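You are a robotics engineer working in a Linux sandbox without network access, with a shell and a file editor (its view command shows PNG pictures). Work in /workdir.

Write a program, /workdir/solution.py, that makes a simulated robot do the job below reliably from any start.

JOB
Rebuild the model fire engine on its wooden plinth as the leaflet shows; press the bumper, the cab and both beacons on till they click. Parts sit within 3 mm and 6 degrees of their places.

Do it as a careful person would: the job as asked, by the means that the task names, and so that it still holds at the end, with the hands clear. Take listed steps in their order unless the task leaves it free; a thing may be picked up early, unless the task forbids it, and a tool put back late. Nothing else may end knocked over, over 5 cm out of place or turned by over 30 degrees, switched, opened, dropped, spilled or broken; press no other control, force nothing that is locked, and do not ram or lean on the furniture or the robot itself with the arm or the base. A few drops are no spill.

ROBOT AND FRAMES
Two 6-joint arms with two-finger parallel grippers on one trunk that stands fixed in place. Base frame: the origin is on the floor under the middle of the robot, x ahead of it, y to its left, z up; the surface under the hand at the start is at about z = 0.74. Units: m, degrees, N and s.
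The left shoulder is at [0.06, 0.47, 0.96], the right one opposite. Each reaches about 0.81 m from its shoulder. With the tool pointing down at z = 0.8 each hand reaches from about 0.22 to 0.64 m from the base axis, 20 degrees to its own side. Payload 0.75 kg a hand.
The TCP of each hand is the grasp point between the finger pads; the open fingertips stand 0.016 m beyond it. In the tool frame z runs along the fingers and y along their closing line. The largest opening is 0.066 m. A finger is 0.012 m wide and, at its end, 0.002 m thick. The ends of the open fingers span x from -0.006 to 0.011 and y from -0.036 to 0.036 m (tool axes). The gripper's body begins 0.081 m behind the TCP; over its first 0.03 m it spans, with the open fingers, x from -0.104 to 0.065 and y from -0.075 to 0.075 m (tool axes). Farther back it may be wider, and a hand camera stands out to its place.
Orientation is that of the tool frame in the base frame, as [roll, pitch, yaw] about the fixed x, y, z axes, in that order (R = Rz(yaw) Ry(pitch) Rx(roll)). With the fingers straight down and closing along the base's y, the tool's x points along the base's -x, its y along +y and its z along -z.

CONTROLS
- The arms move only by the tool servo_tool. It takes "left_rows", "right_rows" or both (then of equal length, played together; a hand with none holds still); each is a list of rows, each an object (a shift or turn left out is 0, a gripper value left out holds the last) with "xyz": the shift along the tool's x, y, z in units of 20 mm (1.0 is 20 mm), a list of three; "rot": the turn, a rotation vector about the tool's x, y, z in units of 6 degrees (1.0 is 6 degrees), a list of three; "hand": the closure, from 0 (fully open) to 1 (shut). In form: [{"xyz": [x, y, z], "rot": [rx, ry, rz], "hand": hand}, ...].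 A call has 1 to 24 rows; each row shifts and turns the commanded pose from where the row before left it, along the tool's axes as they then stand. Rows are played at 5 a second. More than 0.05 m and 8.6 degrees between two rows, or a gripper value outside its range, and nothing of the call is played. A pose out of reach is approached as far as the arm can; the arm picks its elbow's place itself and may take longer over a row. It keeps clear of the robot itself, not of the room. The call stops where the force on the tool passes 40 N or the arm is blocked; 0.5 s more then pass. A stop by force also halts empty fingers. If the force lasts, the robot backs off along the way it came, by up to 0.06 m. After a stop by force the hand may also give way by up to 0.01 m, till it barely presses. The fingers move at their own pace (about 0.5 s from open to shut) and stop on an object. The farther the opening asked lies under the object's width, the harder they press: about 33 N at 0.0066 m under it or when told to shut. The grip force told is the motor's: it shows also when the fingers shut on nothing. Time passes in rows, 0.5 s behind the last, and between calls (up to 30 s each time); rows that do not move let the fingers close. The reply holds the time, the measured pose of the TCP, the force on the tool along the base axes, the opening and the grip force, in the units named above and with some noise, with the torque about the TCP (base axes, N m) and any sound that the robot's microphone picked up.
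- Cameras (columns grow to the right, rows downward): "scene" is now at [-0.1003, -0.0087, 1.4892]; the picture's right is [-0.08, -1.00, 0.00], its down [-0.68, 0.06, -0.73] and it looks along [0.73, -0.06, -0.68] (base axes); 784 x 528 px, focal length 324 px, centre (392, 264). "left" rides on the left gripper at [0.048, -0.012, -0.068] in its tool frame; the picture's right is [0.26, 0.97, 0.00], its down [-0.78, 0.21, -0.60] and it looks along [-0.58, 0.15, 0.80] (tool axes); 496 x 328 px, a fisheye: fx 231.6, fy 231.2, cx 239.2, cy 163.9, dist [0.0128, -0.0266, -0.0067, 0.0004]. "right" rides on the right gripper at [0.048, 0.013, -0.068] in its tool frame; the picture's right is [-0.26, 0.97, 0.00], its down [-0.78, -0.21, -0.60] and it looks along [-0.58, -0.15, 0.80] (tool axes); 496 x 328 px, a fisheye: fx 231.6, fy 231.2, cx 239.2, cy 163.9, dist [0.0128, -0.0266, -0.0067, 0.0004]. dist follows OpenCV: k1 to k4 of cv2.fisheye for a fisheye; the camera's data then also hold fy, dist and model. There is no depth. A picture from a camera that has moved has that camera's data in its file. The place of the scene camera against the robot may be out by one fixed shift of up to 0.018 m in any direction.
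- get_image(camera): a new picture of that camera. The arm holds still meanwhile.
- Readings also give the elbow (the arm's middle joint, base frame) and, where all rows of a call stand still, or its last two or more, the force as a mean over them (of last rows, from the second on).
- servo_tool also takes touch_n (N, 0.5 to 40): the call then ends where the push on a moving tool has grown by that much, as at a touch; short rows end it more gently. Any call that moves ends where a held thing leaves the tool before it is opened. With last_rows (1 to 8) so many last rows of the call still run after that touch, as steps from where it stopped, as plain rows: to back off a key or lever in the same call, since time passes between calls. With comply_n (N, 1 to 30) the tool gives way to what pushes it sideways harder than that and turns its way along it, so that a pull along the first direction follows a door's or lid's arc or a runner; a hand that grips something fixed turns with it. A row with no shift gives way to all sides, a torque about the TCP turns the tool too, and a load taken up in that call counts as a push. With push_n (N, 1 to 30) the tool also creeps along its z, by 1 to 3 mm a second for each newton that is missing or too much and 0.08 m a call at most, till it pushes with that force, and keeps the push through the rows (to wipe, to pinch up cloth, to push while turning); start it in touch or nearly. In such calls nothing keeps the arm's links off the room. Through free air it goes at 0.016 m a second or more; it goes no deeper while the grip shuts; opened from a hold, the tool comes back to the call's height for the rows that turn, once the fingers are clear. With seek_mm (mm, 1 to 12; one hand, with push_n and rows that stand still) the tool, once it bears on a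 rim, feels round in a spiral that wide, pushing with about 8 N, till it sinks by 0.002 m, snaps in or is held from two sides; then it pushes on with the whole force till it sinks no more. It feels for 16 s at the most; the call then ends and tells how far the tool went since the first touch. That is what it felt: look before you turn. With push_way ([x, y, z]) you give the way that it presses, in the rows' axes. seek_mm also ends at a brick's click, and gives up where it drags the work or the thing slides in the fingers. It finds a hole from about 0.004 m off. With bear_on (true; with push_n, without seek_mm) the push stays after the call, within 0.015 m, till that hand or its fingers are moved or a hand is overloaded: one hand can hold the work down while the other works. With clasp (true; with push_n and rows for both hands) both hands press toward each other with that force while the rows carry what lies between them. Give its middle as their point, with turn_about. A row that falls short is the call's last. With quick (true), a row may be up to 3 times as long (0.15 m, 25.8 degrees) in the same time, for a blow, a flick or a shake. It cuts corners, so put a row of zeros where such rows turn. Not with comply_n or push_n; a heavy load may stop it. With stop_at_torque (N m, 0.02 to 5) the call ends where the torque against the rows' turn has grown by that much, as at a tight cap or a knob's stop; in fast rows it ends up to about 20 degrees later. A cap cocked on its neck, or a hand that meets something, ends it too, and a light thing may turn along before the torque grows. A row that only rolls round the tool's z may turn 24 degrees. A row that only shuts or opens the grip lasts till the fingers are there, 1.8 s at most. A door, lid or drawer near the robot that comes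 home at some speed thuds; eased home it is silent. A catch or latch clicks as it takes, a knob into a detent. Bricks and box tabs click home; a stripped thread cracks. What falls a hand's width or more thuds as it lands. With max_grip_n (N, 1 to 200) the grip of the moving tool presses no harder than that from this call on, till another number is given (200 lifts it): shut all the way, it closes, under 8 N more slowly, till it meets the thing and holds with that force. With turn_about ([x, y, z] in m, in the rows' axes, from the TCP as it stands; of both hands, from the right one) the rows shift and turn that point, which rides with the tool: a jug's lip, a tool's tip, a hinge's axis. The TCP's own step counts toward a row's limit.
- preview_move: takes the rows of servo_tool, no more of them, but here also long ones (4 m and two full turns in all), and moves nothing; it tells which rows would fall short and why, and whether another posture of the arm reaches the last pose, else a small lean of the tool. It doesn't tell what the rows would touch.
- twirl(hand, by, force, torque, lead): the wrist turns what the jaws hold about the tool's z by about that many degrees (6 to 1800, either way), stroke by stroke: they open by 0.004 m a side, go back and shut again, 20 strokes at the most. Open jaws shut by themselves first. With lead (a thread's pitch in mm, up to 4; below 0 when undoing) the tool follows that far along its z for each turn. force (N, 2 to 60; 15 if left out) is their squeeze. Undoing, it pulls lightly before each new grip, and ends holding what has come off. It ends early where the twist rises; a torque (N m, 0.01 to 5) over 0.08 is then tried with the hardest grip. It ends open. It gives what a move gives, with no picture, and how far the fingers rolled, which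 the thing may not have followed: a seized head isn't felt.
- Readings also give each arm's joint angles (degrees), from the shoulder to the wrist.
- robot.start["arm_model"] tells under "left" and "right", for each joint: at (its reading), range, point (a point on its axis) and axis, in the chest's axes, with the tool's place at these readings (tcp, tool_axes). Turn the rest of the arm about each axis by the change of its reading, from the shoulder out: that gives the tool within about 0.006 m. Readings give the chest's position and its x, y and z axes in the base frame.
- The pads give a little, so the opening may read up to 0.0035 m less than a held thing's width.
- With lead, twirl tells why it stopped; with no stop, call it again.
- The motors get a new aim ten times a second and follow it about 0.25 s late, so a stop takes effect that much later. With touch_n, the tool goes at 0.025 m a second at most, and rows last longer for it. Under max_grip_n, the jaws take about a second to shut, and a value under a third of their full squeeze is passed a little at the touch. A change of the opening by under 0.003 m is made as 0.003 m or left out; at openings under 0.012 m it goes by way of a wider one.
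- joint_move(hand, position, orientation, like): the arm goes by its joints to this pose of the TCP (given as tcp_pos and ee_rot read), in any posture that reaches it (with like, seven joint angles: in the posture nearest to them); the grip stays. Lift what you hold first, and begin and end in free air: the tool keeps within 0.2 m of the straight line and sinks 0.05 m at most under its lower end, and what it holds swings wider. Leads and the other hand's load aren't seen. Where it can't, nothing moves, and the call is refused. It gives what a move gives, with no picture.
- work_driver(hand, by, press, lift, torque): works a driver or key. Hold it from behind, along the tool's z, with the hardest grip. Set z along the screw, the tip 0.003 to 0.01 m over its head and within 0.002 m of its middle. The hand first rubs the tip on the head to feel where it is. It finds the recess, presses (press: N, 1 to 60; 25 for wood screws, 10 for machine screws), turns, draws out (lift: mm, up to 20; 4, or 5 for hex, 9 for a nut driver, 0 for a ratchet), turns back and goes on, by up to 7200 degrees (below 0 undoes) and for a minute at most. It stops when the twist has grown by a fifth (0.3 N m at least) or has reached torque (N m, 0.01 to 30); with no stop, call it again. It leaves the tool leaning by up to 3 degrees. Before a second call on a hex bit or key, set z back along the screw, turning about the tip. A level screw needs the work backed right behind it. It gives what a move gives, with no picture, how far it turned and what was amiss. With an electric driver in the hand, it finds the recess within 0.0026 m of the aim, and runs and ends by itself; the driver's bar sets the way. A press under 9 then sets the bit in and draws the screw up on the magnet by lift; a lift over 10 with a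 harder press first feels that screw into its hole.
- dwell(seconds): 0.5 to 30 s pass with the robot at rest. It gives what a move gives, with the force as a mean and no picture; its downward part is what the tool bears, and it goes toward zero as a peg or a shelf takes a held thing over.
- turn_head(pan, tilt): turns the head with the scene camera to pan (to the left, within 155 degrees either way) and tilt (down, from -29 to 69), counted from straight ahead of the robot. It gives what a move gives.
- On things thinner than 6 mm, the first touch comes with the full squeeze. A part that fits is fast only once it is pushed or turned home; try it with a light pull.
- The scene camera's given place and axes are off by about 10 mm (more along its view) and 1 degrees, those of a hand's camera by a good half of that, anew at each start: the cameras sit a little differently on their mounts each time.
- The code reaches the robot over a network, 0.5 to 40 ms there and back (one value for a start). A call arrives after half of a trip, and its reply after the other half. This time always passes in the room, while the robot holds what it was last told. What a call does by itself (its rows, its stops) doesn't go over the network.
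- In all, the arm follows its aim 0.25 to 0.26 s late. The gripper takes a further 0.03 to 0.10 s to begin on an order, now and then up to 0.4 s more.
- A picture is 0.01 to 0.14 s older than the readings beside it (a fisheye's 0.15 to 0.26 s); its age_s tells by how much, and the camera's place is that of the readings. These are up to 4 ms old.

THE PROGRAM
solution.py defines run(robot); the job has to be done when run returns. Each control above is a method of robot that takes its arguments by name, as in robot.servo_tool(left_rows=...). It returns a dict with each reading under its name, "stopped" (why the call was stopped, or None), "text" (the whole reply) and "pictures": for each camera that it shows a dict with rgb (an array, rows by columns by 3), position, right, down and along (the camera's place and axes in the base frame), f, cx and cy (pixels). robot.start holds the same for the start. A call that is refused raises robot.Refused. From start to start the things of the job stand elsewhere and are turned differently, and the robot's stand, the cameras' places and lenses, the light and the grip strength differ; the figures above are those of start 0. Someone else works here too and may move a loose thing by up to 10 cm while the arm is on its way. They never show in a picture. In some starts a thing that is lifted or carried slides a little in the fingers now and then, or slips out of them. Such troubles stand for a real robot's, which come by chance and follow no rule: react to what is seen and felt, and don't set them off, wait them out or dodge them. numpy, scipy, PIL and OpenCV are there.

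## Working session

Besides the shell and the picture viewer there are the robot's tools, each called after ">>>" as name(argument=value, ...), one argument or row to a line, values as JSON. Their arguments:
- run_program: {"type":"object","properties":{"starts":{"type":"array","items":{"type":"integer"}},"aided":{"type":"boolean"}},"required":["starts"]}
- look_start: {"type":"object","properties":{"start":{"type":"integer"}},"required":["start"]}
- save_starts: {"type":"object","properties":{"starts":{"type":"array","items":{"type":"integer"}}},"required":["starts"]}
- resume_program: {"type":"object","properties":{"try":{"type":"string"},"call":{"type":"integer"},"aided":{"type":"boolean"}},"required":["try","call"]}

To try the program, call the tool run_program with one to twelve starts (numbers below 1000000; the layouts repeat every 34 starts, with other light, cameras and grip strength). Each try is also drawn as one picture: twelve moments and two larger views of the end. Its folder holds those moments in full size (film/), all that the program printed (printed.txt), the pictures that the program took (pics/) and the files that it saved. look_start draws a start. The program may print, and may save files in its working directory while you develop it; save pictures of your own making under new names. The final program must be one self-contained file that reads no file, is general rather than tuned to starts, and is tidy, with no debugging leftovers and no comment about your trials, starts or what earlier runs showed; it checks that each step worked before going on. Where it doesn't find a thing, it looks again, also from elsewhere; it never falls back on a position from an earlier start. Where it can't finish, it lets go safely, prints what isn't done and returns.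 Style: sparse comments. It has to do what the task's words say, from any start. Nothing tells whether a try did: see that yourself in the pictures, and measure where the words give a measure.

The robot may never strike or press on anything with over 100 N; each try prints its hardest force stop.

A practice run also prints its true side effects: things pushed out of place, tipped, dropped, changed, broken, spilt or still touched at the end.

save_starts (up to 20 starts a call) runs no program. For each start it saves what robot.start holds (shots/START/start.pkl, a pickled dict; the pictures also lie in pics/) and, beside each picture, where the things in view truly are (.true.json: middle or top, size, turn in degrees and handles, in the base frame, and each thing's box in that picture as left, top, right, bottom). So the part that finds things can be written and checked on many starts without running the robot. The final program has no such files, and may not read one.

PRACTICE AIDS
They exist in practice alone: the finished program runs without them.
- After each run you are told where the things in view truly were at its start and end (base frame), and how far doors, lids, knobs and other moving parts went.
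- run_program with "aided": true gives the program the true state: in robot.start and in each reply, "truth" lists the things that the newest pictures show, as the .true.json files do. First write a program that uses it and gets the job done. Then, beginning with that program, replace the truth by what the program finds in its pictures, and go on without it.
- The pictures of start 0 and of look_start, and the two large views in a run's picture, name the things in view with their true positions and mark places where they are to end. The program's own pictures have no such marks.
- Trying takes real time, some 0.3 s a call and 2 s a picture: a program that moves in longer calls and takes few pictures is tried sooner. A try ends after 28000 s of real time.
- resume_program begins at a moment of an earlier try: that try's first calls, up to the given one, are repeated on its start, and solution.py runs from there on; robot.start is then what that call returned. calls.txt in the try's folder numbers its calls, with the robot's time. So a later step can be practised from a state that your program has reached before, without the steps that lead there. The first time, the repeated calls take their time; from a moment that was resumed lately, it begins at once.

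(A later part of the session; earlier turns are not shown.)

```bash
cd /workdir && cat src/i_plan.py src/k_look.py
```

```text
# Choosing hands, grasps and places to regrip

DETOUR = 5.0


class Plan:
    """One transfer: the part is taken at 'spin' of its pose and set down at 'goal', its seat or a spot on the mat."""

    def __init__(self, cost, arm, grasp, width, opening, spin=np.eye(4), goal=None, final=False):
        self.cost, self.arm, self.grasp, self.width, self.opening = cost, arm, grasp, width, opening
        self.spin, self.goal, self.final = spin, goal, final


def backed(tool, by):
    """The tool drawn up and off what lies between its fingers."""
    return pose(tool[:3, 3] + by * unit(UP - tool[2, 1] * tool[:3, 1]), tool[:3, :3])


def hold_strains(arm, tools):
    steep = (tools[..., 2, 2] < -0.5) & (np.abs(tools[..., 2, 1]) < 0.5)
    strains = np.full(steep.shape, np.inf)
    if steep.any():
        tools = tools[steep]
        glance = np.arccos(0.58 * tools[:, 2, 0] - 0.81 * tools[:, 2, 2]) / DEG
        strains[steep] = ((arm.strain(tools) + arm.strain(tools + pose(UP * 35) - np.eye(4))) / 2
                          + (np.maximum(glance - 50, 0) / 20) ** 2)
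    return strains


def crowding(scene, thing, T, grasp, opening, least):
    """A cost for how near the hand comes to other things on its way down to this grasp."""
    tool, gap = T @ grasp, np.inf
    for dz in (0, 10, 24, 50):
        hand = backed(tool, dz)
        gap = min(gap, scene.hand_gap(hand, opening, [thing], 5) - min(dz / 10, 2))
        if gap < least or dz < 20 and min(gap_between(BODY, hand, thing.shape, T, 8) - 4, *(
                gap_between(FINGER, F, thing.shape, T, 8) for F in finger_poses(hand, opening))) < min(least, 0.8):
            return np.inf
    return 0.3 * max(3 - gap, 0) ** 2


def best_opening(scene, thing, T, grasp, width, margin=None):
    """The cost of the room that the hand has at this grasp, and how wide to open. Setting down needs only a margin."""
    found = (np.inf, OPEN)
    if scene.gap(BODY, T @ grasp, [thing], 5) < 4 + min(margin or 0, 0):
        return found
    for penalty, opening, least in [(0, width + 5, margin)] if margin else [
            (0, max(width + 16, 32), 1.2), (0.7, width + 8, 1.0), (2, width + 5, 0.4)]:
        if penalty < found[0] and opening < OPEN + 8:
            opening = min(opening, OPEN)
            found = min(found, (penalty + crowding(scene, thing, T, grasp, opening, least), opening))
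    return found


def cheapest(costs, check, effort):
    """The index with the least cost once check(index) has added its (cost, opening), that cost and that opening."""
    costs, openings = costs.copy(), {}
    while len(openings) < effort and costs.min() < np.inf:
        index = np.unravel_index(costs.argmin(), costs.shape)
        if index in openings:
            return index, costs[index], openings[index]
        extra, openings[index] = check(*index)
        costs[index] += extra
    return None


def free_spots(scene, thing, count):
    """Places on the mat with room around them, well apart."""
    spots = np.array([(x, y, 5) for x in range(-120, 121, 20) for y in range(-380, 381, 20)], float)
    room = (BOARD + 25 - np.abs(spots[:, :2])).min(1)
    for other in scene.things[1:]:
        if other is not thing:
            room = np.minimum(room, other.shape.distance(apply(inv(other.T), spots), 80))
    chosen = []
    for k in range(count):
        chosen.append(spots[(room - k % 2 * 0.4 * np.abs(spots[:, 1] - scene.midline)).argmax()])
        room = np.where(np.linalg.norm(spots - chosen[-1], axis=1) < 200 / count ** 0.5, -1e3, room)
    return chosen


def waypoints(scene, thing, count):
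    """Poses in which a part may be set down on the mat to be taken anew."""
    kind, shape, poses = thing.kind, thing.shape, []
    for spot, R in itertools.product(free_spots(scene, thing, count), kind.rests):
        if R[2, 2] > 0.9 or thing.T[2, 2] < 0.7 and R[2, 2] > -0.7:
            for yaw in np.arange(0, 360 / (len(kind.spins) if R[2, 2] > 0.9 else 1), 20) * DEG:
                T = pose([*spot[:2], np.abs(R[2]) @ shape.size / 2], rz(yaw) @ R) @ pose(-shape.middle)
                if (np.abs(apply(T, shape.corners)[:, :2]) < BOARD).all():
                    poses.append(T)
    return poses


def reachable_seat(arms, scene, thing, seat):
    """The seat, tipped toward the robot if no hand can hold the part there upright."""
    kind = thing.kind
    for tip in (0, 4, 8, 12):
        T = nudge(seat, np.array([0, 0, 0.2 * tip, 0, -tip * DEG, 0]))
        costs = np.array([hold_strains(arm, (T @ kind.spins)[:, None] @ kind.grasps) for arm in arms])
        if cheapest(costs, lambda a, s, g: best_opening(scene, thing, T @ kind.spins[s], kind.grasps[g], kind.widths[g], 0.2), 300):
            return T
    return None


def unwanted(arms, grasps, T, shunned):
    """A cost for grasps that are like those that have failed on this part."""
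    costs = np.zeros((len(arms), len(grasps)))
    for arm, tool in shunned:
        costs[arms.index(arm)] += 3.0 * (np.abs(T @ grasps - tool)[:, :3, :3].max((1, 2)) < 0.3)
    return costs


def plan_fetch(arms, scene, thing, shunned=()):
    """A slanted hold on a part that no hand can take squarely, or None."""
    grasps, widths, costs = thing.kind.slanted(thing.T[2, :3])
    costs = costs + unwanted(arms, grasps, thing.T, shunned) + [hold_strains(arm, thing.T @ grasps) for arm in arms]
    found = cheapest(costs, lambda a, g: best_opening(scene, thing, thing.T, grasps[g], widths[g]), 12000)
    if found:
        (a, g), cost, opening = found
        return Plan(cost, arms[a], grasps[g], widths[g], opening)


def plan_tipping(arm, scene):
    """Where to lean a part that is held wrong side up, so that it falls on a gripped face when let go; or None."""
    load, shape, poses, costs = arm.load, arm.load.thing.shape, [], []
    level = resting(shape, load.origin)[:3, :3]
    face = np.eye(3)[np.abs(load.place[1, :3]).argmax()]
    brink = np.arctan2(load.width, np.abs(level[2]) @ shape.size) / DEG
    for spot, side, lean, yaw in itertools.product(free_spots(scene, load.thing, 12), [-1] if face[2] else [-1, 1],
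                                                   (40, 46, 52, 56, 60), np.arange(0, 360, 20) * DEG):
        R = rz(yaw) @ turn(np.cross(UP, level @ face * side) * lean * DEG) @ level
        T = pose([*spot[:2], 0], R) @ pose(-shape.middle)
        corners = apply(T, shape.corners)
        if lean > brink + 4 and (np.abs(corners[:, :2]) < BOARD - 10).all():
            poses.append(raised(T, -corners[:, 2].min()))
            costs.append(max(brink + 16 - lean, 0) / 2)

    def check(i):
        free = (scene.hand_gap(poses[i] @ inv(load.place), load.width + 5, [load.thing]) > -2
                and scene.gap(shape, raised(poses[i], 1), [load.thing, scene.board], 8) > 7)
        return 0 if free else np.inf, OPEN

    found = poses and cheapest(arm.strain(np.array(poses) @ inv(load.place), 0.3) + costs, check, 1500)
    return Plan(found[1], arm, inv(load.place), load.width, OPEN, goal=poses[found[0][0]]) if found else None


def touches(spot):
    """Tool poses from all round whose closed fingertips touch this spot, and the point of the tool that does."""
    ways = [rz(toward) @ ry(np.pi - lean) @ rz(spin) for toward in np.arange(-80, 81, 20) * DEG
            for lean in np.arange(0, 50, 6) * DEG for spin in np.arange(0, 360, 15) * DEG]
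    tips = np.array([(3.9 - np.clip(50 * R[2, 0], -5, 5), -np.clip(50 * R[2, 1], -1.5, 1.5), 16) for R in ways])
    return np.array([pose(spot, R) @ pose(-tip) for R, tip in zip(ways, tips)]), tips


def touch_strains(arm, tools):
    return arm.strain(tools, 2) + arm.strain(tools + pose(UP * 25) - np.eye(4), 2)


def plan_transfer(arms, scene, thing, seat, shunned=(), holder=None, direct=True, spots=6):
    """The first transfer of the easiest way to bring a part to its seat, or None.

    Every hold starts with its strain as its cost, and is checked for room only when the best way uses it.
    """
    kind, stops = thing.kind, [thing.T, seat] + waypoints(scene, thing, spots)
    grasps, widths, ranks, openings = kind.grasps, kind.widths, kind.ranks, {}
    if thing.T[2, 2] < 0.7:
        grasps, widths, ranks = np.r_[grasps, grasps @ pose((0, 0, -3.5))], np.r_[widths, widths], np.r_[ranks, ranks + 2]
    if holder:
        grasps, widths, ranks = np.r_[grasps, [inv(holder.load.place)]], np.r_[widths, holder.load.width], np.r_[ranks, 0]
    costs = np.array([[hold_strains(arm, (T @ kind.spins)[:, None] @ grasps) for arm in arms] for T in stops])
    costs[1] += 0.5 * costs[1] + 0.5 * ranks
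    costs[0] += 0.3 * ranks + np.stack([unwanted(arms, grasps, thing.T @ spin, shunned) for spin in kind.spins], 1)
    costs[2:] *= 0.6
    if holder:
        hold = (0, arms.index(holder), 0, len(grasps) - 1)
        costs[0], costs[hold], openings[hold] = np.inf, 0, OPEN
    lying = np.array([40 if T[2, 2] < 0.7 else 80 if holder else np.inf for T in stops[2:]])
    best = costs.min(2)
    while len(openings) < 900:
        first, second = ((best[end] + best[1:]).reshape(len(stops) - 1, -1) for end in (0, 1))
        total = first.min(1) + np.r_[0 if direct else np.inf, np.minimum(second[1:].min(1), lying) + DETOUR]
        k = int(total.argmin())
        if total[k] == np.inf:
            break
        (a, g), (b, h) = (divmod(int(leg[k].argmin()), len(grasps)) for leg in (first, second))
        holds = [(0, a, g), (k + 1, a, g)] + [(1, b, h), (k + 1, b, h)] * bool(k and second[k].min() < np.inf)
        holds = [(stop, i, int(costs[stop, i, :, j].argmin()), j) for stop, i, j in holds]
        unchecked = sorted(hold for hold in holds if hold not in openings)
        if not unchecked:
            return Plan(total[k], arms[a], grasps[g], widths[g], openings[holds[0]],
                        kind.spins[holds[0][2]], stops[k + 1] @ kind.spins[holds[1][2]], k == 0)
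        stop, _, spin, g = hold = unchecked[0]
        T = stops[stop] @ kind.spins[spin]
        if stop > 1 and scene.gap(thing.shape, T, [thing, scene.board], 8) < 7:
            costs[stop] = np.inf
        else:
            margins = (-3, -0.5) if holder and g == len(grasps) - 1 else (None, 0.2)
            extra, openings[hold] = best_opening(scene, thing, T, grasps[g], widths[g], margins[stop == 1])
            costs[hold] += extra
        best[stop] = costs[stop].min(1)
    return plan_transfer(arms, scene, thing, seat, shunned, holder, direct, 24) if spots < 24 and best[0].min() < np.inf else None


# Looking round

# Views of the left half of the table: the spot looked at, the distance, the heading and the tilt.
SURVEY = [(-120, 370, 215, 0, 10), (40, 400, 215, 20, 15), (250, 400, 230, 0, 42), (270, 270, 240, -20, 45),
          (130, 300, 200, -30, 25), (90, 90, 260, -45, 25), (-60, 10, 230, -70, 35), (-110, 170, 200, -100, 10),
          (20, 210, 200, -60, 15), (-20, 300, 190, -40, 30)]
TALLEST = 62.0


class Bench:
    """The two arms and what they have seen."""

    def __init__(self, robot):
        self.robot, self.scene = robot, Scene()
        self.arms = [Arm(robot, side, pose(), self.scene) for side in ("left", "right")]
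        self.built, self.clues, self.examined = {}, [], []

    @property
    def loose(self):
        placed = [*self.built.values(), *(arm.load.thing for arm in self.arms if arm.load)]
        return [thing for thing in self.scene.things if thing.kind and thing not in placed]

    def lose(self, thing, near):
        self.scene.things.remove(thing)
        self.clues.append(np.r_[near[:2], 0])

    def look(self, arm, but=None):
        """A new picture. Parts that it shows to have left their places are forgotten."""
        pic = arm.appraise(arm.look())
        for thing in self.loose:
            if thing is not but and thing.gone(pic):
                note("   GONE", thing.kind.name, thing.centre, pic.n)
                self.lose(thing, thing.centre)
        return pic

    def note_strays(self, pic, near):
        """Takes anything unknown on the board near this spot for a clue, once."""
        for cells in blobs([self.scene.unexplained(pic)]):
            cells = cells[cells[:, 2] > 0]
            if len(cells) > 40 and np.linalg.norm(cells - near, axis=1).min() < 110 and all(
                    np.linalg.norm(cells - spot, axis=1).min() > 10 for spot in self.examined):
                note("   STRAY", cells.mean(0), len(cells), pic.n)
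                self.examined.append(cells[len(cells) // 2])
                self.clues.append(self.examined[-1])

    def get_bearings(self):
        """Takes the arms out of the head's view, and finds the board and what stands round it."""
        for arm in self.arms:
            arm.jump(inverse(arm.shoulder, raised(arm.reading, max(1000 - arm.reading[2, 3], 5)))[0])
            count = int(np.linalg.norm(offset(forward(arm.shoulder, arm.home), arm.reading)[:3]) / 30) + 2
            arm.parked = arm.play(np.linspace(arm.q, arm.home, count) - sag(arm.home))
        for pan, tilt in ((-4, 52), (10, 45), (-20, 45), (0, 62)):
            self.robot.turn_head(pan=pan, tilt=tilt)
            self.robot.dwell(seconds=0.5)
            self.overview = Picture(self.robot.get_image(camera="scene")["pictures"]["scene"])
            board = find_board(self.overview)
            if board is not None:
                break
        else:
            raise Defeat("the work board isn't in sight")
        for arm in self.arms:
            arm.cal = Calibration(arm.shoulder, arm.mount, inv(board))
        self.overview.T = inv(fit_board(self.overview, board)) @ self.overview.told
        self.easel, self.scene.midline = Thing(EASEL, find_easel(self.overview)), inv(board)[1, 3]
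        self.scene.things += [self.easel, Thing(WALL, pose()), Thing(FOOT, inv(board))]

    def park(self, but=None):
        for arm in self.arms:
            if arm is not but and not arm.parked:
                arm.travel(arm.tool_at(arm.home))
                arm.parked = True

    def survey(self):
        """Pictures of the whole table. They also tell how each arm truly stands and where its fingers are."""
        everything, self.scene.floor = [], TALLEST
        for arm in self.arms:
            self.park(but=arm)
            arm.grip(OPEN)
            pictures = []
            for x, y, distance, heading, tilt in SURVEY:
                _, tool = arm.vantage(np.array([x, arm.outward * y, 0]), distance, lambda headings, tilts: (
                    wrap(headings - arm.outward * heading * DEG) / 0.5) ** 2 + ((tilts - tilt * DEG) / 0.2) ** 2)
                if tool is not None and arm.route(arm.tool, tool):
                    arm.travel(tool)
                    pictures.append(arm.look())
            if arm.cal.sightings < 3:
                raise Defeat("the %s camera can't make out the board" % arm.side)
            arm.grip(20)
            arm.fit_fingers(pictures[-4:] + [arm.look()])
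            arm.grip(OPEN)
            pictures = [pic for pic in pictures if pic.sure or pic.sightings >= 3]
            for pic in pictures:
                arm.mask_fingers(pic)
            arm.appraise(*pictures)
            everything += pictures
        self.scene.floor = TABLE
        prior = spread(np.array([15, 15, 0.1]), np.array([0.1, 0.1, 4]))
        self.easel.T = self.scene.fit(self.easel, everything + [self.overview], prior, reaches=(9, 7, 5, 3, 2))[0]
        return everything

    def view(self, target, distance, tilt, earlier=(), floor=TABLE, across=(0, 0, 0)):
        """A new picture of the target, across this direction and unlike the earlier ones; None if no hand gets there."""
        def wish(headings, tilts):
            sight = np.c_[np.cos(headings) * np.sin(tilts), np.sin(headings) * np.sin(tilts), -np.cos(tilts)]
            return ((tilts - tilt * DEG) / 0.25) ** 2 + 12 * (sight @ across) ** 2 + sum(
                4 * np.exp(4 * (sight @ unit(target - pic.T[:3, 3]) - 1)) for pic in earlier)

        self.scene.floor = floor
        try:
            ways = [(*arm.vantage(target, distance, wish), arm) for arm in self.arms]
            _, tool, arm = min(ways, key=lambda way: way[0] + 2 * way[2].parked + 5 * bool(way[2].load))
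            if tool is None:
                return None
            self.park(but=arm)
            arm.travel(tool)
        except Trouble:
            return None
        finally:
            self.scene.floor = TABLE
        return self.look(arm)

    def find(self, kinds, pictures=()):
        """Looks round, first where the clues lead, till a part of each of these kinds is made out beyond doubt."""
        looked = [spot for i, spot in enumerate(self.clues) if all(np.linalg.norm(spot - other) > 80 for other in self.clues[:i])]
        pictures = [*pictures, *filter(None, [self.view(spot, 220, 15, floor=TALLEST) for spot in looked])]

        def weights(xy):
            def round_about(spot, radius):
                return np.exp(-((xy - spot[:2]) ** 2).sum(-1) / radius ** 2)

            weight = np.where((xy[..., 0] < 340) & (np.abs(xy[..., 1]) < 480), 1.0, 0.1)
            weight *= 0.02 + sum(round_about(spot, 140) for spot in self.clues)
            return weight * np.prod([1 - 0.9 * round_about(spot, 50) for spot in looked], 0)

        def sights(thing, distance=200, central=0.95):
            return [pic for pic in pictures if np.linalg.norm(pic.T[:3, 3] - thing.centre) < distance
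                    and pic.shows(pic.project(thing.centre)) and pic.T[:3, 2] @ unit(thing.centre - pic.T[:3, 3]) > central]

        for turns_left in range(24, -1, -1):
            found = self.scene.detect(kinds, pictures)
            # A part that was moved between the pictures shows only in the latest ones.
            if not found and len(pictures) > 4 and (found := self.scene.detect(kinds, pictures[-4:], 1.1)):
                pictures = pictures[-4:]
            doubtful = [thing for thing in found if len(sights(thing)) < 3 * thing.doubtful + (thing.lead < 0.08)
                        or len(sights(thing, 350, 0.7)) < 3]
            missing, sure = self.scene.missing(kinds), set(self.scene.things) - set(doubtful)
            note("find", len(pictures), "missing", [k.name for k in missing], [(t.kind.name, t.centre.round(), round(t.merit, 2), round(t.lead, 2)) for t in doubtful])
            if not turns_left or not missing and not doubtful:
                break
            views = [self.view(thing.centre, max(125, thing.shape.radius + 70), 42, sights(thing), across=thing.length)
                     for thing in sorted(doubtful, key=lambda thing: thing.centre[1])]
            if missing:
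                target = self.scene.unseen(pictures, weights)
                earlier = [pic for pic in pictures if pic.shows(pic.project(target))][-2:]
                views.append(self.view(target, 200, 15, earlier, TALLEST))
                looked.append(target)
                note("   looked at", target)
            elif not any(views):
                break
            pictures = pictures[-34:] if sure <= set(self.scene.things) else []
            pictures += filter(None, views)
            self.scene.things = [thing for thing in self.scene.things if thing not in doubtful]
        self.clues = []
```

```bash
cd /workdir && cat src/b_prim.py src/b_qkit.py src/d_kin.py
```

```text
# The kit. Every part has its origin under its middle, with -x toward the engine's front.

RED, AMBER, YELLOW, BRASS, CHROME, GREY, WHITE, CREAM, BLACK, SEAT, WOOD, GLASS, MAT, TOP = range(14)
MIRROR = -2  # flat chrome, which looks like the ground before it unless it faces up


def block(paint, x, y, z, *top):
    """A box; a single number stands for a span to both sides."""
    x, y, z = ((-v, v) if np.isscalar(v) else v for v in (x, y, z))
    return (paint, np.array(list(itertools.product(x, y, z)), float), *top)


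def prism(paint, half, z, *top):
    """An upright prism over an outline that is mirrored in y."""
    return (paint, np.array([(x, s * y, h) for x, y in half for s in (-1, 1) for h in z], float), *top)


def lathe(paint, at, rings, axis=2, sides=16):
    """A round solid from (radius, distance along the axis) pairs."""
    a = (np.arange(sides) + 0.5) * 2 * np.pi / sides
    points = np.vstack([np.c_[r * np.cos(a), r * np.sin(a), np.full(sides, h)] for r, h in rings])
    return paint, np.roll(points, axis + 1, axis=1) + at


def pin(x, y, z, r=2.5, h=7.3):
    return lathe(CREAM, (x, y, z), ((r, 0), (r, h - 2.3), (r - 1.2, h)), sides=12)


def peg(x, y, z, half, h):
    return block(CREAM, (x - half, x + half), (y - half, y + half), (z - 1, z + h))


def hole(x, y, r=2.7):
    return lathe(BLACK, (x, y, 0), ((r, -0.05), (r, 0.5)), sides=8)


def sides(*solids):
    """These solids and their mirror images in y."""
    return [(paint, points * [1, s, 1], *top) for paint, points, *top in solids for s in (1, -1)]


def ends(*solids):
    """These solids and their mirror images in x."""
    return [(paint, points * [s, 1, 1], *top) for paint, points, *top in solids for s in (1, -1)]


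def chassis_solids():
    plinth = np.vstack([block(WOOD, 196, 55.3, (0, 16.3))[1], block(WOOD, 193.8, 53.1, (16.3, 18.4))[1]])
    mudguard = np.array([(-106 + 20.4 * np.cos(a), y, 36 + 20.4 * np.sin(a))
                         for a in np.linspace(0.1, np.pi - 0.1, 12) for y in (30.3, 39)])
    pins = [(-163.5, 14, 31), (-118.2, 12, 36), (-82, 16, 36), (-57, 9, 48.2), (-26, 9, 64), (8, 28, 64), (72, 28, 64)]
    return [(WOOD, plinth), block(RED, (-40.3, 171), 38.8, (35.5, 64), GREY), block(GREY, (-72, -39), 28, (32, 48.2)),
            block(BLACK, (-150, -71), 28, (32, 36)), block(BLACK, (-172.5, -152.5), 24, (27, 31)),
            block(GREY, (170, 182.4), 36.5, (34, 36)), peg(130.2, 0, 64, 4.65, 7.8),
            *sides((RED, mudguard), lathe(BLACK, (128, 0, 36), ((17.5, 28), (17.5, 39.4)), 1, 24),
                   lathe(BLACK, (-106, 0, 36), ((17.5, 30.4), (17.5, 39.1)), 1, 24), *(pin(*p) for p in pins))]


def bumper_solids():
    return [prism(MIRROR, ((-11.1, 0.01), (-8.3, 38.1), (11.5, 38.1)), (0, 10.9)),
            block(CREAM, (-5.6, 0.9), 21, (10, 11.1)), peg(0.7, -30.2, 10.9, 1.8, 5.7), *sides(hole(0.9, 14)),
            *(pin(x, y, 10.9, 2.1, 6.4) for x, y in ((6.3, 9.1), (6.3, -9.1), (0.8, 30.2)))]


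def panel_solids():
    return [block(RED, 4.1, 19.7, (0, 19.7), CHROME), block(CHROME, (-4.4, -3), 5, (3.9, 16.4)),
            *sides(block(CHROME, (-4.6, -3), (6.9, 19.5), (8.2, 15.6)), hole(0, 9.1, 2.3))]


def siren_solids():
    return [block(MIRROR, (-5.2, 6.4), 5.8, (0, 7.3)), lathe(RED, (0, 0, 13.3), ((4, -7.5), (5, -6)), 0),
            lathe(CHROME, (0, 0, 13.3), ((5.8, -6.1), (5.8, 0), (3.3, 6.1), (1, 7.6)), 0), hole(0.6, 0, 2.3)]


def bell_solids():
    return [lathe(BRASS, (0, 0, 0), rings) for rings in (((6.4, 0), (6.4, 1.9), (5.4, 4.3)),
            ((5.4, 3.3), (5.4, 9.8), (4, 13.4)), ((1.5, 12.4), (1.5, 16.7)))]


def interior_solids():
    wheel = apply(pose((-10.7, -11.1, 26.2), ry(0.8)), lathe(CREAM, (0, 0, 0), ((6.2, -0.6), (6.2, 0.6)))[1])
    return [block(BLACK, (-21.5, -16.2), 20.6, (0, 24.4)), block(BLACK, (-21.4, -4), 20.5, (0, 3.9)),
            block(SEAT, (-5.1, 18.2), 21.8, (0, 12.5)), block(SEAT, (15.2, 21.1), 21.6, (11.5, 33.6)), (CREAM, wheel)]


def cab_solids():
    def ring(front, z):
        half = [(front + 8 - 8 * np.cos(a), 20.7 + 8 * np.sin(a)) for a in np.linspace(0, np.pi / 2, 4)]
        return [(x, s * y, z) for x, y in half + [(36.6, 28.7)] for s in (1, -1)]

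    screen = np.array([(x + d, y, z) for x, z in ((-37.1, 28), (-34.4, 50)) for d in (-0.1, 1) for y in (-21, 21)])
    return [(RED, np.array(ring(-37.5, 0) + ring(-37.5, 24.7) + ring(-34, 53.7))), (GLASS, screen),
            block(GLASS, (-27.5, -4.7), 28.8, (28, 50)), block(GLASS, (1.1, 24.5), 28.8, (28, 50)),
            block(GLASS, (35, 36.7), 17.5, (32.4, 46.9)), *sides(pin(-9.8, 16.1, 53.7, 2.3, 6.7))]


def beacon_solids():
    return [lathe(AMBER, (0, 0, 0), ((5.6, 3.5), (5.6, 10.3), (4.5, 12.6), (2.7, 13.9))),
            lathe(CHROME, (0, 0, 0), ((5.9, 0), (5.9, 3.5)))]


def cradle_solids():
    return [block(RED, 5.9, 15.8, (0, 25.6)), *sides(block(RED, 5.9, (8.7, 15.8), (0, 37.9)), hole(0, 9))]


def cover_solids():
    return [block(GREY, 12.9, 16, (0, 25.9)), *sides(hole(0, 9)),
            *(block(BLACK, 8.9, 16.1, (z - 0.8, z + 0.8)) for z in (8.5, 14.2, 19.9))]


def ladder_solids():
    return [*sides(block(YELLOW, 51.8, (5.4, 7.5), (8.8, 14))), *ends(block(RED, (26.5, 37.5), 6.5, (0, 7.3))),
            *(block(YELLOW, (8.1 * k - 0.8, 8.1 * k + 0.8), 5.9, (10.3, 11.9)) for k in range(-6, 7))]


def locker_solids():
    return [block(GREY, 45.1, 7.9, (0, 13.8)), *ends(block(BLACK, (19.6, 24.8), 8, (7.5, 10.8)), hole(32, 0))]


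def turret_solids():
    return [lathe(GREY, (0, 0, 0), ((24, 0), (24, 7.3)), sides=32), block(RED, 10.6, 10.6, (6, 25.6)),
            pin(0, 0, 25.6, 3.1, 7.6)]


def main_boom_solids():
    return [block(WHITE, 97.2, 7.9, (0, 13.7)), lathe(RED, (85.3, 0, 6.5), ((5.6, -8.3), (5.6, 8.3)), 1),
            block(BLACK, (-59.3, 67.2), 8, (1.3, 12.6)), pin(-85.6, 0, 13.7), pin(45.2, 0, 13.7), hole(85.1, 0, 3.3)]


def basket_boom_solids():
    return [block(WHITE, (-114, 84.7), 6.9, (0, 11.8)), block(WHITE, (84, 114.8), 10.9, (0, 2.8)),
            peg(100.9, 0, 2.8, 3.2, 6.8), lathe(BLACK, (-106.2, 0, 5.8), ((5.2, -7.3), (5.2, 7.3)), 1),
            block(BLACK, (-88, 74.8), 7, (1.5, 10.7)), hole(-102.3, 0), hole(28.5, 0)]


def basket_solids():
    walls = [block(RED, 11.8, 17.9, (0, 9))]
    for paint, z in ((RED, (0, 24.5)), (WHITE, (24.5, 26))):
        walls += ends(block(paint, (10.1, 11.9), 18, z)) + sides(block(paint, 11.9, (16.2, 18), z))
    return walls


ROUND = 24
PAD = np.array([3.9, 0, 13.5])
FAN = np.array([pose(R=ry(a) @ rz(b)) @ pose(-PAD) for a in np.arange(0, 360, 7.5) * DEG for b in (0, np.pi)])


def fan(at, axis, slant=np.eye(3)):
    """The tool poses, from all round, whose jaws close on this point along this axis."""
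    y, x = np.eye(3)["xy".index(axis)], np.eye(3)["yx".index(axis)]
    return pose(at, slant @ np.stack([x, y, np.cross(x, y)], 1)) @ FAN


class Kind:
    """A sort of part. Each grip is (closing axis, width, points where the fingertips may meet).

    'entry' is how far it slides onto its pins and 'sheath' how far over other parts; 'play' is how far it
    may be off and still find them. 'press' is where to press it till it clicks, 'tail' where to hold it down
    so that it can't tip, and 'weak' lists grips that are only good for fetching it.
    """

    def __init__(self, name, solids, grips, symmetry=1, entry=7.3, sheath=0, play=1.3, press=None, tail=None,
                 mistakes=(), weak=()):
        self.name, self.shape, self.entry, self.play = name, Shape(solids), entry, play
        self.press, self.tail, self.mistakes = press, tail, mistakes
        self.spins = np.array([pose(R=rz(2 * np.pi * k / symmetry)) for k in range(symmetry)])
        paints = np.concatenate(self.shape.paints)
        self.round, self.paints = symmetry == ROUND, np.unique(np.where(paints == MIRROR, CHROME, paints))
        faces = [np.eye(3), rx(np.pi), ry(np.pi / 2), rx(np.pi / 2), rx(-np.pi / 2), ry(-np.pi / 2)]
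        self.rests = [R for R in faces[:{1: 6, 2: 4}.get(symmetry, 3)]
                      if np.abs(R[2]) @ self.shape.size < 3.5 * (np.abs(R[:2]) @ self.shape.size).min()]
        self.lead_in = max(entry, sheath) + 4
        self.grips, self.weak = [(axis, width, at) for axis, width, points in grips for at in points], weak
        grasps = [(T, width, rank) for rank, (axis, width, at) in enumerate(self.grips) for T in fan(at, axis)]
        self.grasps, self.widths, self.ranks = (np.array(column) for column in zip(*grasps))

    def slanted(self, up):
        """Grasps for where no square one serves, with their widths and how much worse they are. 'up' is in the part's axes."""
        grips, frame = [(*grip, 0) for grip in self.grips] + [(*grip, 2) for grip in self.weak], np.eye(3)
        if up[2] < 0.7:
            k = np.abs(up).argmax()
            frame = np.roll(np.eye(3), 2 - k, 1) * [1, np.sign(up[k]), np.sign(up[k])]
            size, middle = np.abs(self.shape.size @ frame), self.shape.middle @ frame
            grips = [("xy"[j], size[j] / 1.5, middle + share * size * np.eye(3)[1 - j] + UP * max(size[2] / 2 - 6, 0), 6 * abs(share))
                     for j in (0, 1) for share in (0, -0.15, 0.15, -0.3, 0.3) if size[j] < 62]
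        spun = self.round and up[2] > 0.7
        yaws, grasps = np.arange(0, 180, 15) if spun else np.arange(-36, 37, 12), []
        for (axis, width, at, cost), roll, yaw, drop in itertools.product(grips, range(-24, 25, 8), yaws, (-1.5, 0, 1.5, 3)):
            j, askew = "xy".index(axis), 0 if spun else yaw
            slant = frame @ rz(yaw * DEG) @ (ry, rx)[j](roll * DEG)
            line, point, reach = slant[:, j], frame @ (np.array(at) - UP * drop), 0.9 * width + 4
            depths, _, normals = zip(*(self.shape.cast(point - way * reach, way[None]) for way in (line, -line)))
            (a, b), facing = np.ravel(depths), np.abs(np.vstack(normals) @ np.c_[line, frame @ rz((yaw - askew) * DEG)[:, j]])
            if (facing > [0.75, 0.85]).all() and 2 * reach - a - b > 0.8 * width:
                cost += (roll / 12) ** 2 + (askew / 18) ** 2 + 0.1 * abs(drop) + 6 * (width < 5)
                grasps += [(T, 2 * reach - a - b + 0.2 * abs(askew), cost) for T in fan(point + line * (a - b) / 2, axis, slant)]
        return (np.array(column) for column in zip(*grasps))

    def differ(self, A, B):
        """Whether two poses are more than a small error apart."""
        return min(np.linalg.norm(offset(A @ spin, B)[3:]) for spin in self.spins) > 25 * DEG


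CHASSIS = Kind("chassis", chassis_solids(), [("y", 110, [(0, 0, 10)])])
CHASSIS.rests = CHASSIS.rests[:1]
BEACON = Kind("beacon", beacon_solids(), [("y", 11.4, [(0, 0, 6.5), (0, 0, 8.5)])], ROUND, 6.7, press=(0, 0, 13.9))
INTERIOR = Kind("interior", interior_solids(), [("x", 42.6, [(0, 0, 20)]), ("y", 43.2, [(18, 0, 25)])])

# What goes where, in the leaflet's order: name, kind, the thing that carries it, its seat on that.
STEPS = [
    ("bumper", Kind("bumper", bumper_solids(), [("x", 22.6, [(0.2, 0, 9), (0.2, 0, 10.5)])], press=(-1.5, 0, 11),
                    weak=[("y", 22.4, (6.3, 0, 13))] + [(axis, width, (0.8, y, z)) for y in (-30.2, 30.2)
                                                        for axis, width, z in (("x", 21, 8.5), ("x", 3.6, 13), ("y", 3.6, 13))]),
     "chassis", (-164.4, 0, 31)),
    ("headlight panel", Kind("panel", panel_solids(), [("y", 39.4, [(0, 0, 13)]), ("x", 8.4, [(0, 0, 13)])],
                             entry=6.4, mistakes=[pose(R=rz(np.pi))]),
     "bumper", (6.3, 0, 10.9)),
    ("siren", Kind("siren", siren_solids(), [("y", 11.6, [(-1, 0, 12), (-2.5, 0, 14)]), ("x", 14.5, [(0, 0, 11)])],
                   entry=5.7, play=0.7, mistakes=[pose(R=rz(k * np.pi / 4)) for k in range(1, 8)]), "bumper", (0.1, -30.2, 10.9)),
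    ("bell", Kind("bell", bell_solids(), [("y", 11.6, [(0, 0, 9)])], ROUND, 6.4),
     "bumper", (0.8, 30.2, 10.9)),
    ("interior", INTERIOR, "chassis", (-121.7, 0, 36)),
    ("cab", Kind("cab", cab_solids(), [("y", 57.4, [(5, 0, 40), (5, 0, 46)])], press=(0, 0, 53.7), sheath=34),
     "chassis", (-113, 0, 36)),
    ("left beacon", BEACON, "cab", (-9.8, -16.1, 53.7)),
    ("right beacon", BEACON, "cab", (-9.8, 16.1, 53.7)),
    ("engine cover", Kind("cover", cover_solids(), [("y", 32, [(0, 0, 17), (0, 0, 22)]), ("x", 25.8, [(0, 0, 17)])], 2),
     "chassis", (-57, 0, 48.2)),
    ("cradle", Kind("cradle", cradle_solids(), [("y", 31.6, [(0, 0, 24), (0, 0, 31)]), ("x", 11.8, [(0, 0, 18)])], 2),
     "chassis", (-26, 0, 64)),
    ("ladder", Kind("ladder", ladder_solids(), [("y", 15, [(0, 0, 9), (15, 0, 9), (-15, 0, 9)])], 2,
                    mistakes=[pose((8.1, 0, 0)), pose((-8.1, 0, 0))], weak=[("y", 15, (x, 0, 10.5)) for x in (-40, -25, 25, 40)]),
     "chassis", (40, 28, 64)),
    ("locker", Kind("locker", locker_solids(), [("y", 15.8, [(0, 0, 7.5), (12, 0, 9), (-12, 0, 9)])], 2,
                    weak=[("y", 15.8, (x, 0, 9)) for x in (-36, 36)]),
     "chassis", (40, -28, 64)),
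    ("turret", Kind("turret", turret_solids(), [("y", 21.2, [(0, 0, 16), (0, 0, 20)])], 4, 7.8, play=0.7,
                    mistakes=[pose(R=rz(k * np.pi / 6)) for k in (1, 2)]),
     "chassis", (130.2, 0, 64)),
    ("main boom", Kind("main boom", main_boom_solids(), [("y", 15.8, [(0, 0, 7), (20, 0, 8), (-20, 0, 8)])], entry=12.3,
                       weak=[("y", 15.8, (x, 0, 8)) for x in (-60, 60)]),
     "chassis", (45.1, 0, 89.6)),
    ("basket boom", Kind("basket boom", basket_boom_solids(), [("y", 13.8, [(-20, 0, 6.5), (0, 0, 7.5), (-40, 0, 7.5)])],
                         tail=(-80, 0, 11.8), weak=[("y", 13.8, (x, 0, 7.5)) for x in (-75, 50)]),
     "main boom", (16.7, 0, 14.6)),
    ("basket", Kind("basket", basket_solids(), [("y", 36, [(0, 0, 15), (0, 0, 20)]), ("x", 23.8, [(0, 0, 17)])], 2, 6.8, play=0.7),
     "basket boom", (100.9, 0, 2.8)),
]
PARTS = [kind for _, kind, *_ in STEPS]

# The leaflet's stand, the wall beside the table, and the robot's own foot (in the base frame).
SHEET = np.array([137, 211, 269.0])
EASEL = Shape([(WHITE, np.array([(x, s * SHEET[1], z) for x, z in ((0, 0), SHEET[::2], (176, 0)) for s in (1, -1)]))], 4)
WALL = Shape([block(WHITE, (-500, 700), (-650, -555), (-8, 600))], 8)
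FOOT = Shape([block(BLACK, (-200, 182), 620, (700, 836))], 8)

# The gripper in its tool frame; a finger's y counts outward from its pad.
FINGER = Shape([
    (BLACK, np.array([(x, y, 16) for x in (-1.1, 8.9) for y in (0, 1.7)]
                     + [(x, y, -36) for x in (-19.6, 18.9) for y in (5, 25)])),
    (BLACK, np.array([(x, y, z) for x, z in ((18.9, -36), (31, -45), (36, -54), (36, -75), (-33, -75), (-19.6, -36))
                      for y in (5 - 0.09 * (z + 36), 27)]))])
FINGERTIP = Shape(FINGER.solids[:1])
BODY = Shape([block(BLACK, 34, 75, (-113, -81)), block(BLACK, (-104, -30), 24, (-175, -81)),
              block(BLACK, (30, 66), 26, (-100, -60)), block(BLACK, 40, 40, (-240, -110))], 4)


def finger_poses(tool, opening):
    return [tool @ pose((0, s * opening / 2, 0), np.diag([1, s, 1])) for s in (1, -1)]


# Arm kinematics, and how far the readings are from the truth

UPPER_ARM, FOREARM, HAND, CRANK = 305.94, 300.0, 199.7, 11.31 * DEG


def forward(shoulder, q):
    base = rz(q[0])
    fore = base @ ry(q[1] + q[2])
    R = fore @ rz(q[3]) @ ry(q[4]) @ rz(q[5])
    return pose(shoulder + base @ ry(q[1] + CRANK)[:, 2] * UPPER_ARM + fore[:, 2] * FOREARM + R[:, 2] * HAND, R)


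def inverse(shoulder, T):
    """The joint angles for one or more tool poses, and the span from shoulder to wrist that they ask for."""
    d = T[..., :3, 3] - T[..., :3, 2] * HAND - shoulder
    span = np.linalg.norm(d, axis=-1)
    s = np.clip(span, 50, UPPER_ARM + FOREARM - 1e-3)
    swing = np.arctan2(d[..., 1], d[..., 0])
    lift = (np.arctan2(np.hypot(d[..., 0], d[..., 1]), d[..., 2]) - CRANK
            - np.arccos((UPPER_ARM ** 2 + s * s - FOREARM ** 2) / (2 * UPPER_ARM * s)))
    elbow = np.pi + CRANK - np.arccos((UPPER_ARM ** 2 + FOREARM ** 2 - s * s) / (2 * UPPER_ARM * FOREARM))
    fore = Rotation.from_euler("ZY", np.stack([swing, lift + elbow], -1)).as_matrix()
    M = np.swapaxes(fore, -1, -2) @ T[..., :3, :3]
    wrist = (np.arctan2(M[..., 1, 2], M[..., 0, 2]), np.arccos(np.clip(M[..., 2, 2], -1, 1)),
             np.arctan2(M[..., 2, 1], -M[..., 2, 0]))
    return np.stack([swing, lift, elbow, *wrist], -1), span


def gravity_load(q):
    """Gravity's torque on each joint, as a share of the shoulder's at full stretch."""
    fore = ry(q[1] + q[2])
    hand = fore @ rz(q[3]) @ ry(q[4])
    twist = 0.09 * np.cross(UP, hand[:, 2])
    elbow = 0.45 * fore[0, 2] + twist[1]
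    return np.array([0, 0.61 * np.sin(q[1] + CRANK) + elbow, elbow, twist @ fore[:, 2], twist @ hand[:, 1], 0])


class Calibration:
    """A Kalman filter from joint readings to the hand camera's true pose.

    State: joint offsets, flex under gravity, the camera's mount, the arm's stand, and
    joint errors that hold only near the last posture seen.
    """
    SIGMA = np.r_[np.array([1, 1, 1, 2.5, 2.5, 2, 0, 0.7, 1.5, 1.5, 1.5, 0]) * DEG, 8, 6, 9, np.full(3, 1.2 * DEG),
                  25, 25, 6, np.array([0.3, 0.3, 1.5, 0.05, 0.08, 0.1, 0.15, 0.15, 0.1]) * DEG]
    LOCAL = slice(24, 30)

    def __init__(self, shoulder, mount, world_from_base):
        self.shoulder, self.mount = shoulder, mount
        self.stand = world_from_base @ pose(shoulder)
        self.x, self.P = np.zeros(30), np.diag(self.SIGMA ** 2 + 1e-14)
        self.last, self.sightings = np.zeros(6), 0

    def nearness(self, q):
        return np.exp(-np.linalg.norm((q - self.last) / [0.5, 0.5, 0.5, 0.8, 0.8, 1.5]))

    def errors(self, q, x):
        return x[:6] + x[6:12] * gravity_load(q) + x[self.LOCAL]

    def model(self, q, x):
        tool = nudge(self.stand, x[18:24]) @ forward(np.zeros(3), q + self.errors(q, x))
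        return tool @ nudge(self.mount, x[12:18])

    def state_at(self, q):
        fade = np.ones(30)
        fade[self.LOCAL] = self.nearness(q)
        P = self.P * np.outer(fade, fade) + np.diag((1 - fade ** 2) * self.SIGMA ** 2)
        return self.x * fade, P

    def camera(self, q):
        return self.model(q, np.r_[self.x[:24], self.x[self.LOCAL] * self.nearness(q)])

    def jacobian(self, q, x):
        T = self.model(q, x)
        return T, np.array([offset(self.model(q, x + d), T) for d in np.eye(30) * 1e-5]).T * 1e5

    def doubt(self, q):
        x, P = self.state_at(q)
        H = self.jacobian(q, x)[1]
        return H @ P @ H.T + np.linalg.inv(spread(0.1, 0.03))

    def learn(self, q, T, info):
        start, P = self.state_at(q)
        noise = np.linalg.inv(info + spread(1e3, 1e3)) + np.linalg.inv(spread(0.1, 0.04))
        x = start
        for _ in range(3 if self.sightings < 6 else 1):
            guess, H = self.jacobian(q, x)
            gain = P @ H.T @ np.linalg.inv(H @ P @ H.T + noise)
            x = start + gain @ (offset(T, guess) + H @ (x - start))
        P = P - gain @ H @ P
        self.x, self.P, self.last = x, (P + P.T) / 2, q
        self.sightings += 1

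    def true_joints(self, camera):
        tool = inv(nudge(self.stand, self.x[18:24])) @ camera @ inv(nudge(self.mount, self.x[12:18]))
        return inverse(np.zeros(3), tool)

    def joints(self, camera):
        """The readings at which the camera truly has this pose."""
        q = true = self.true_joints(camera)[0]
        for _ in range(2):
            q = true - self.errors(q, np.r_[self.x[:24], self.x[self.LOCAL] * self.nearness(q)])
        return q
```

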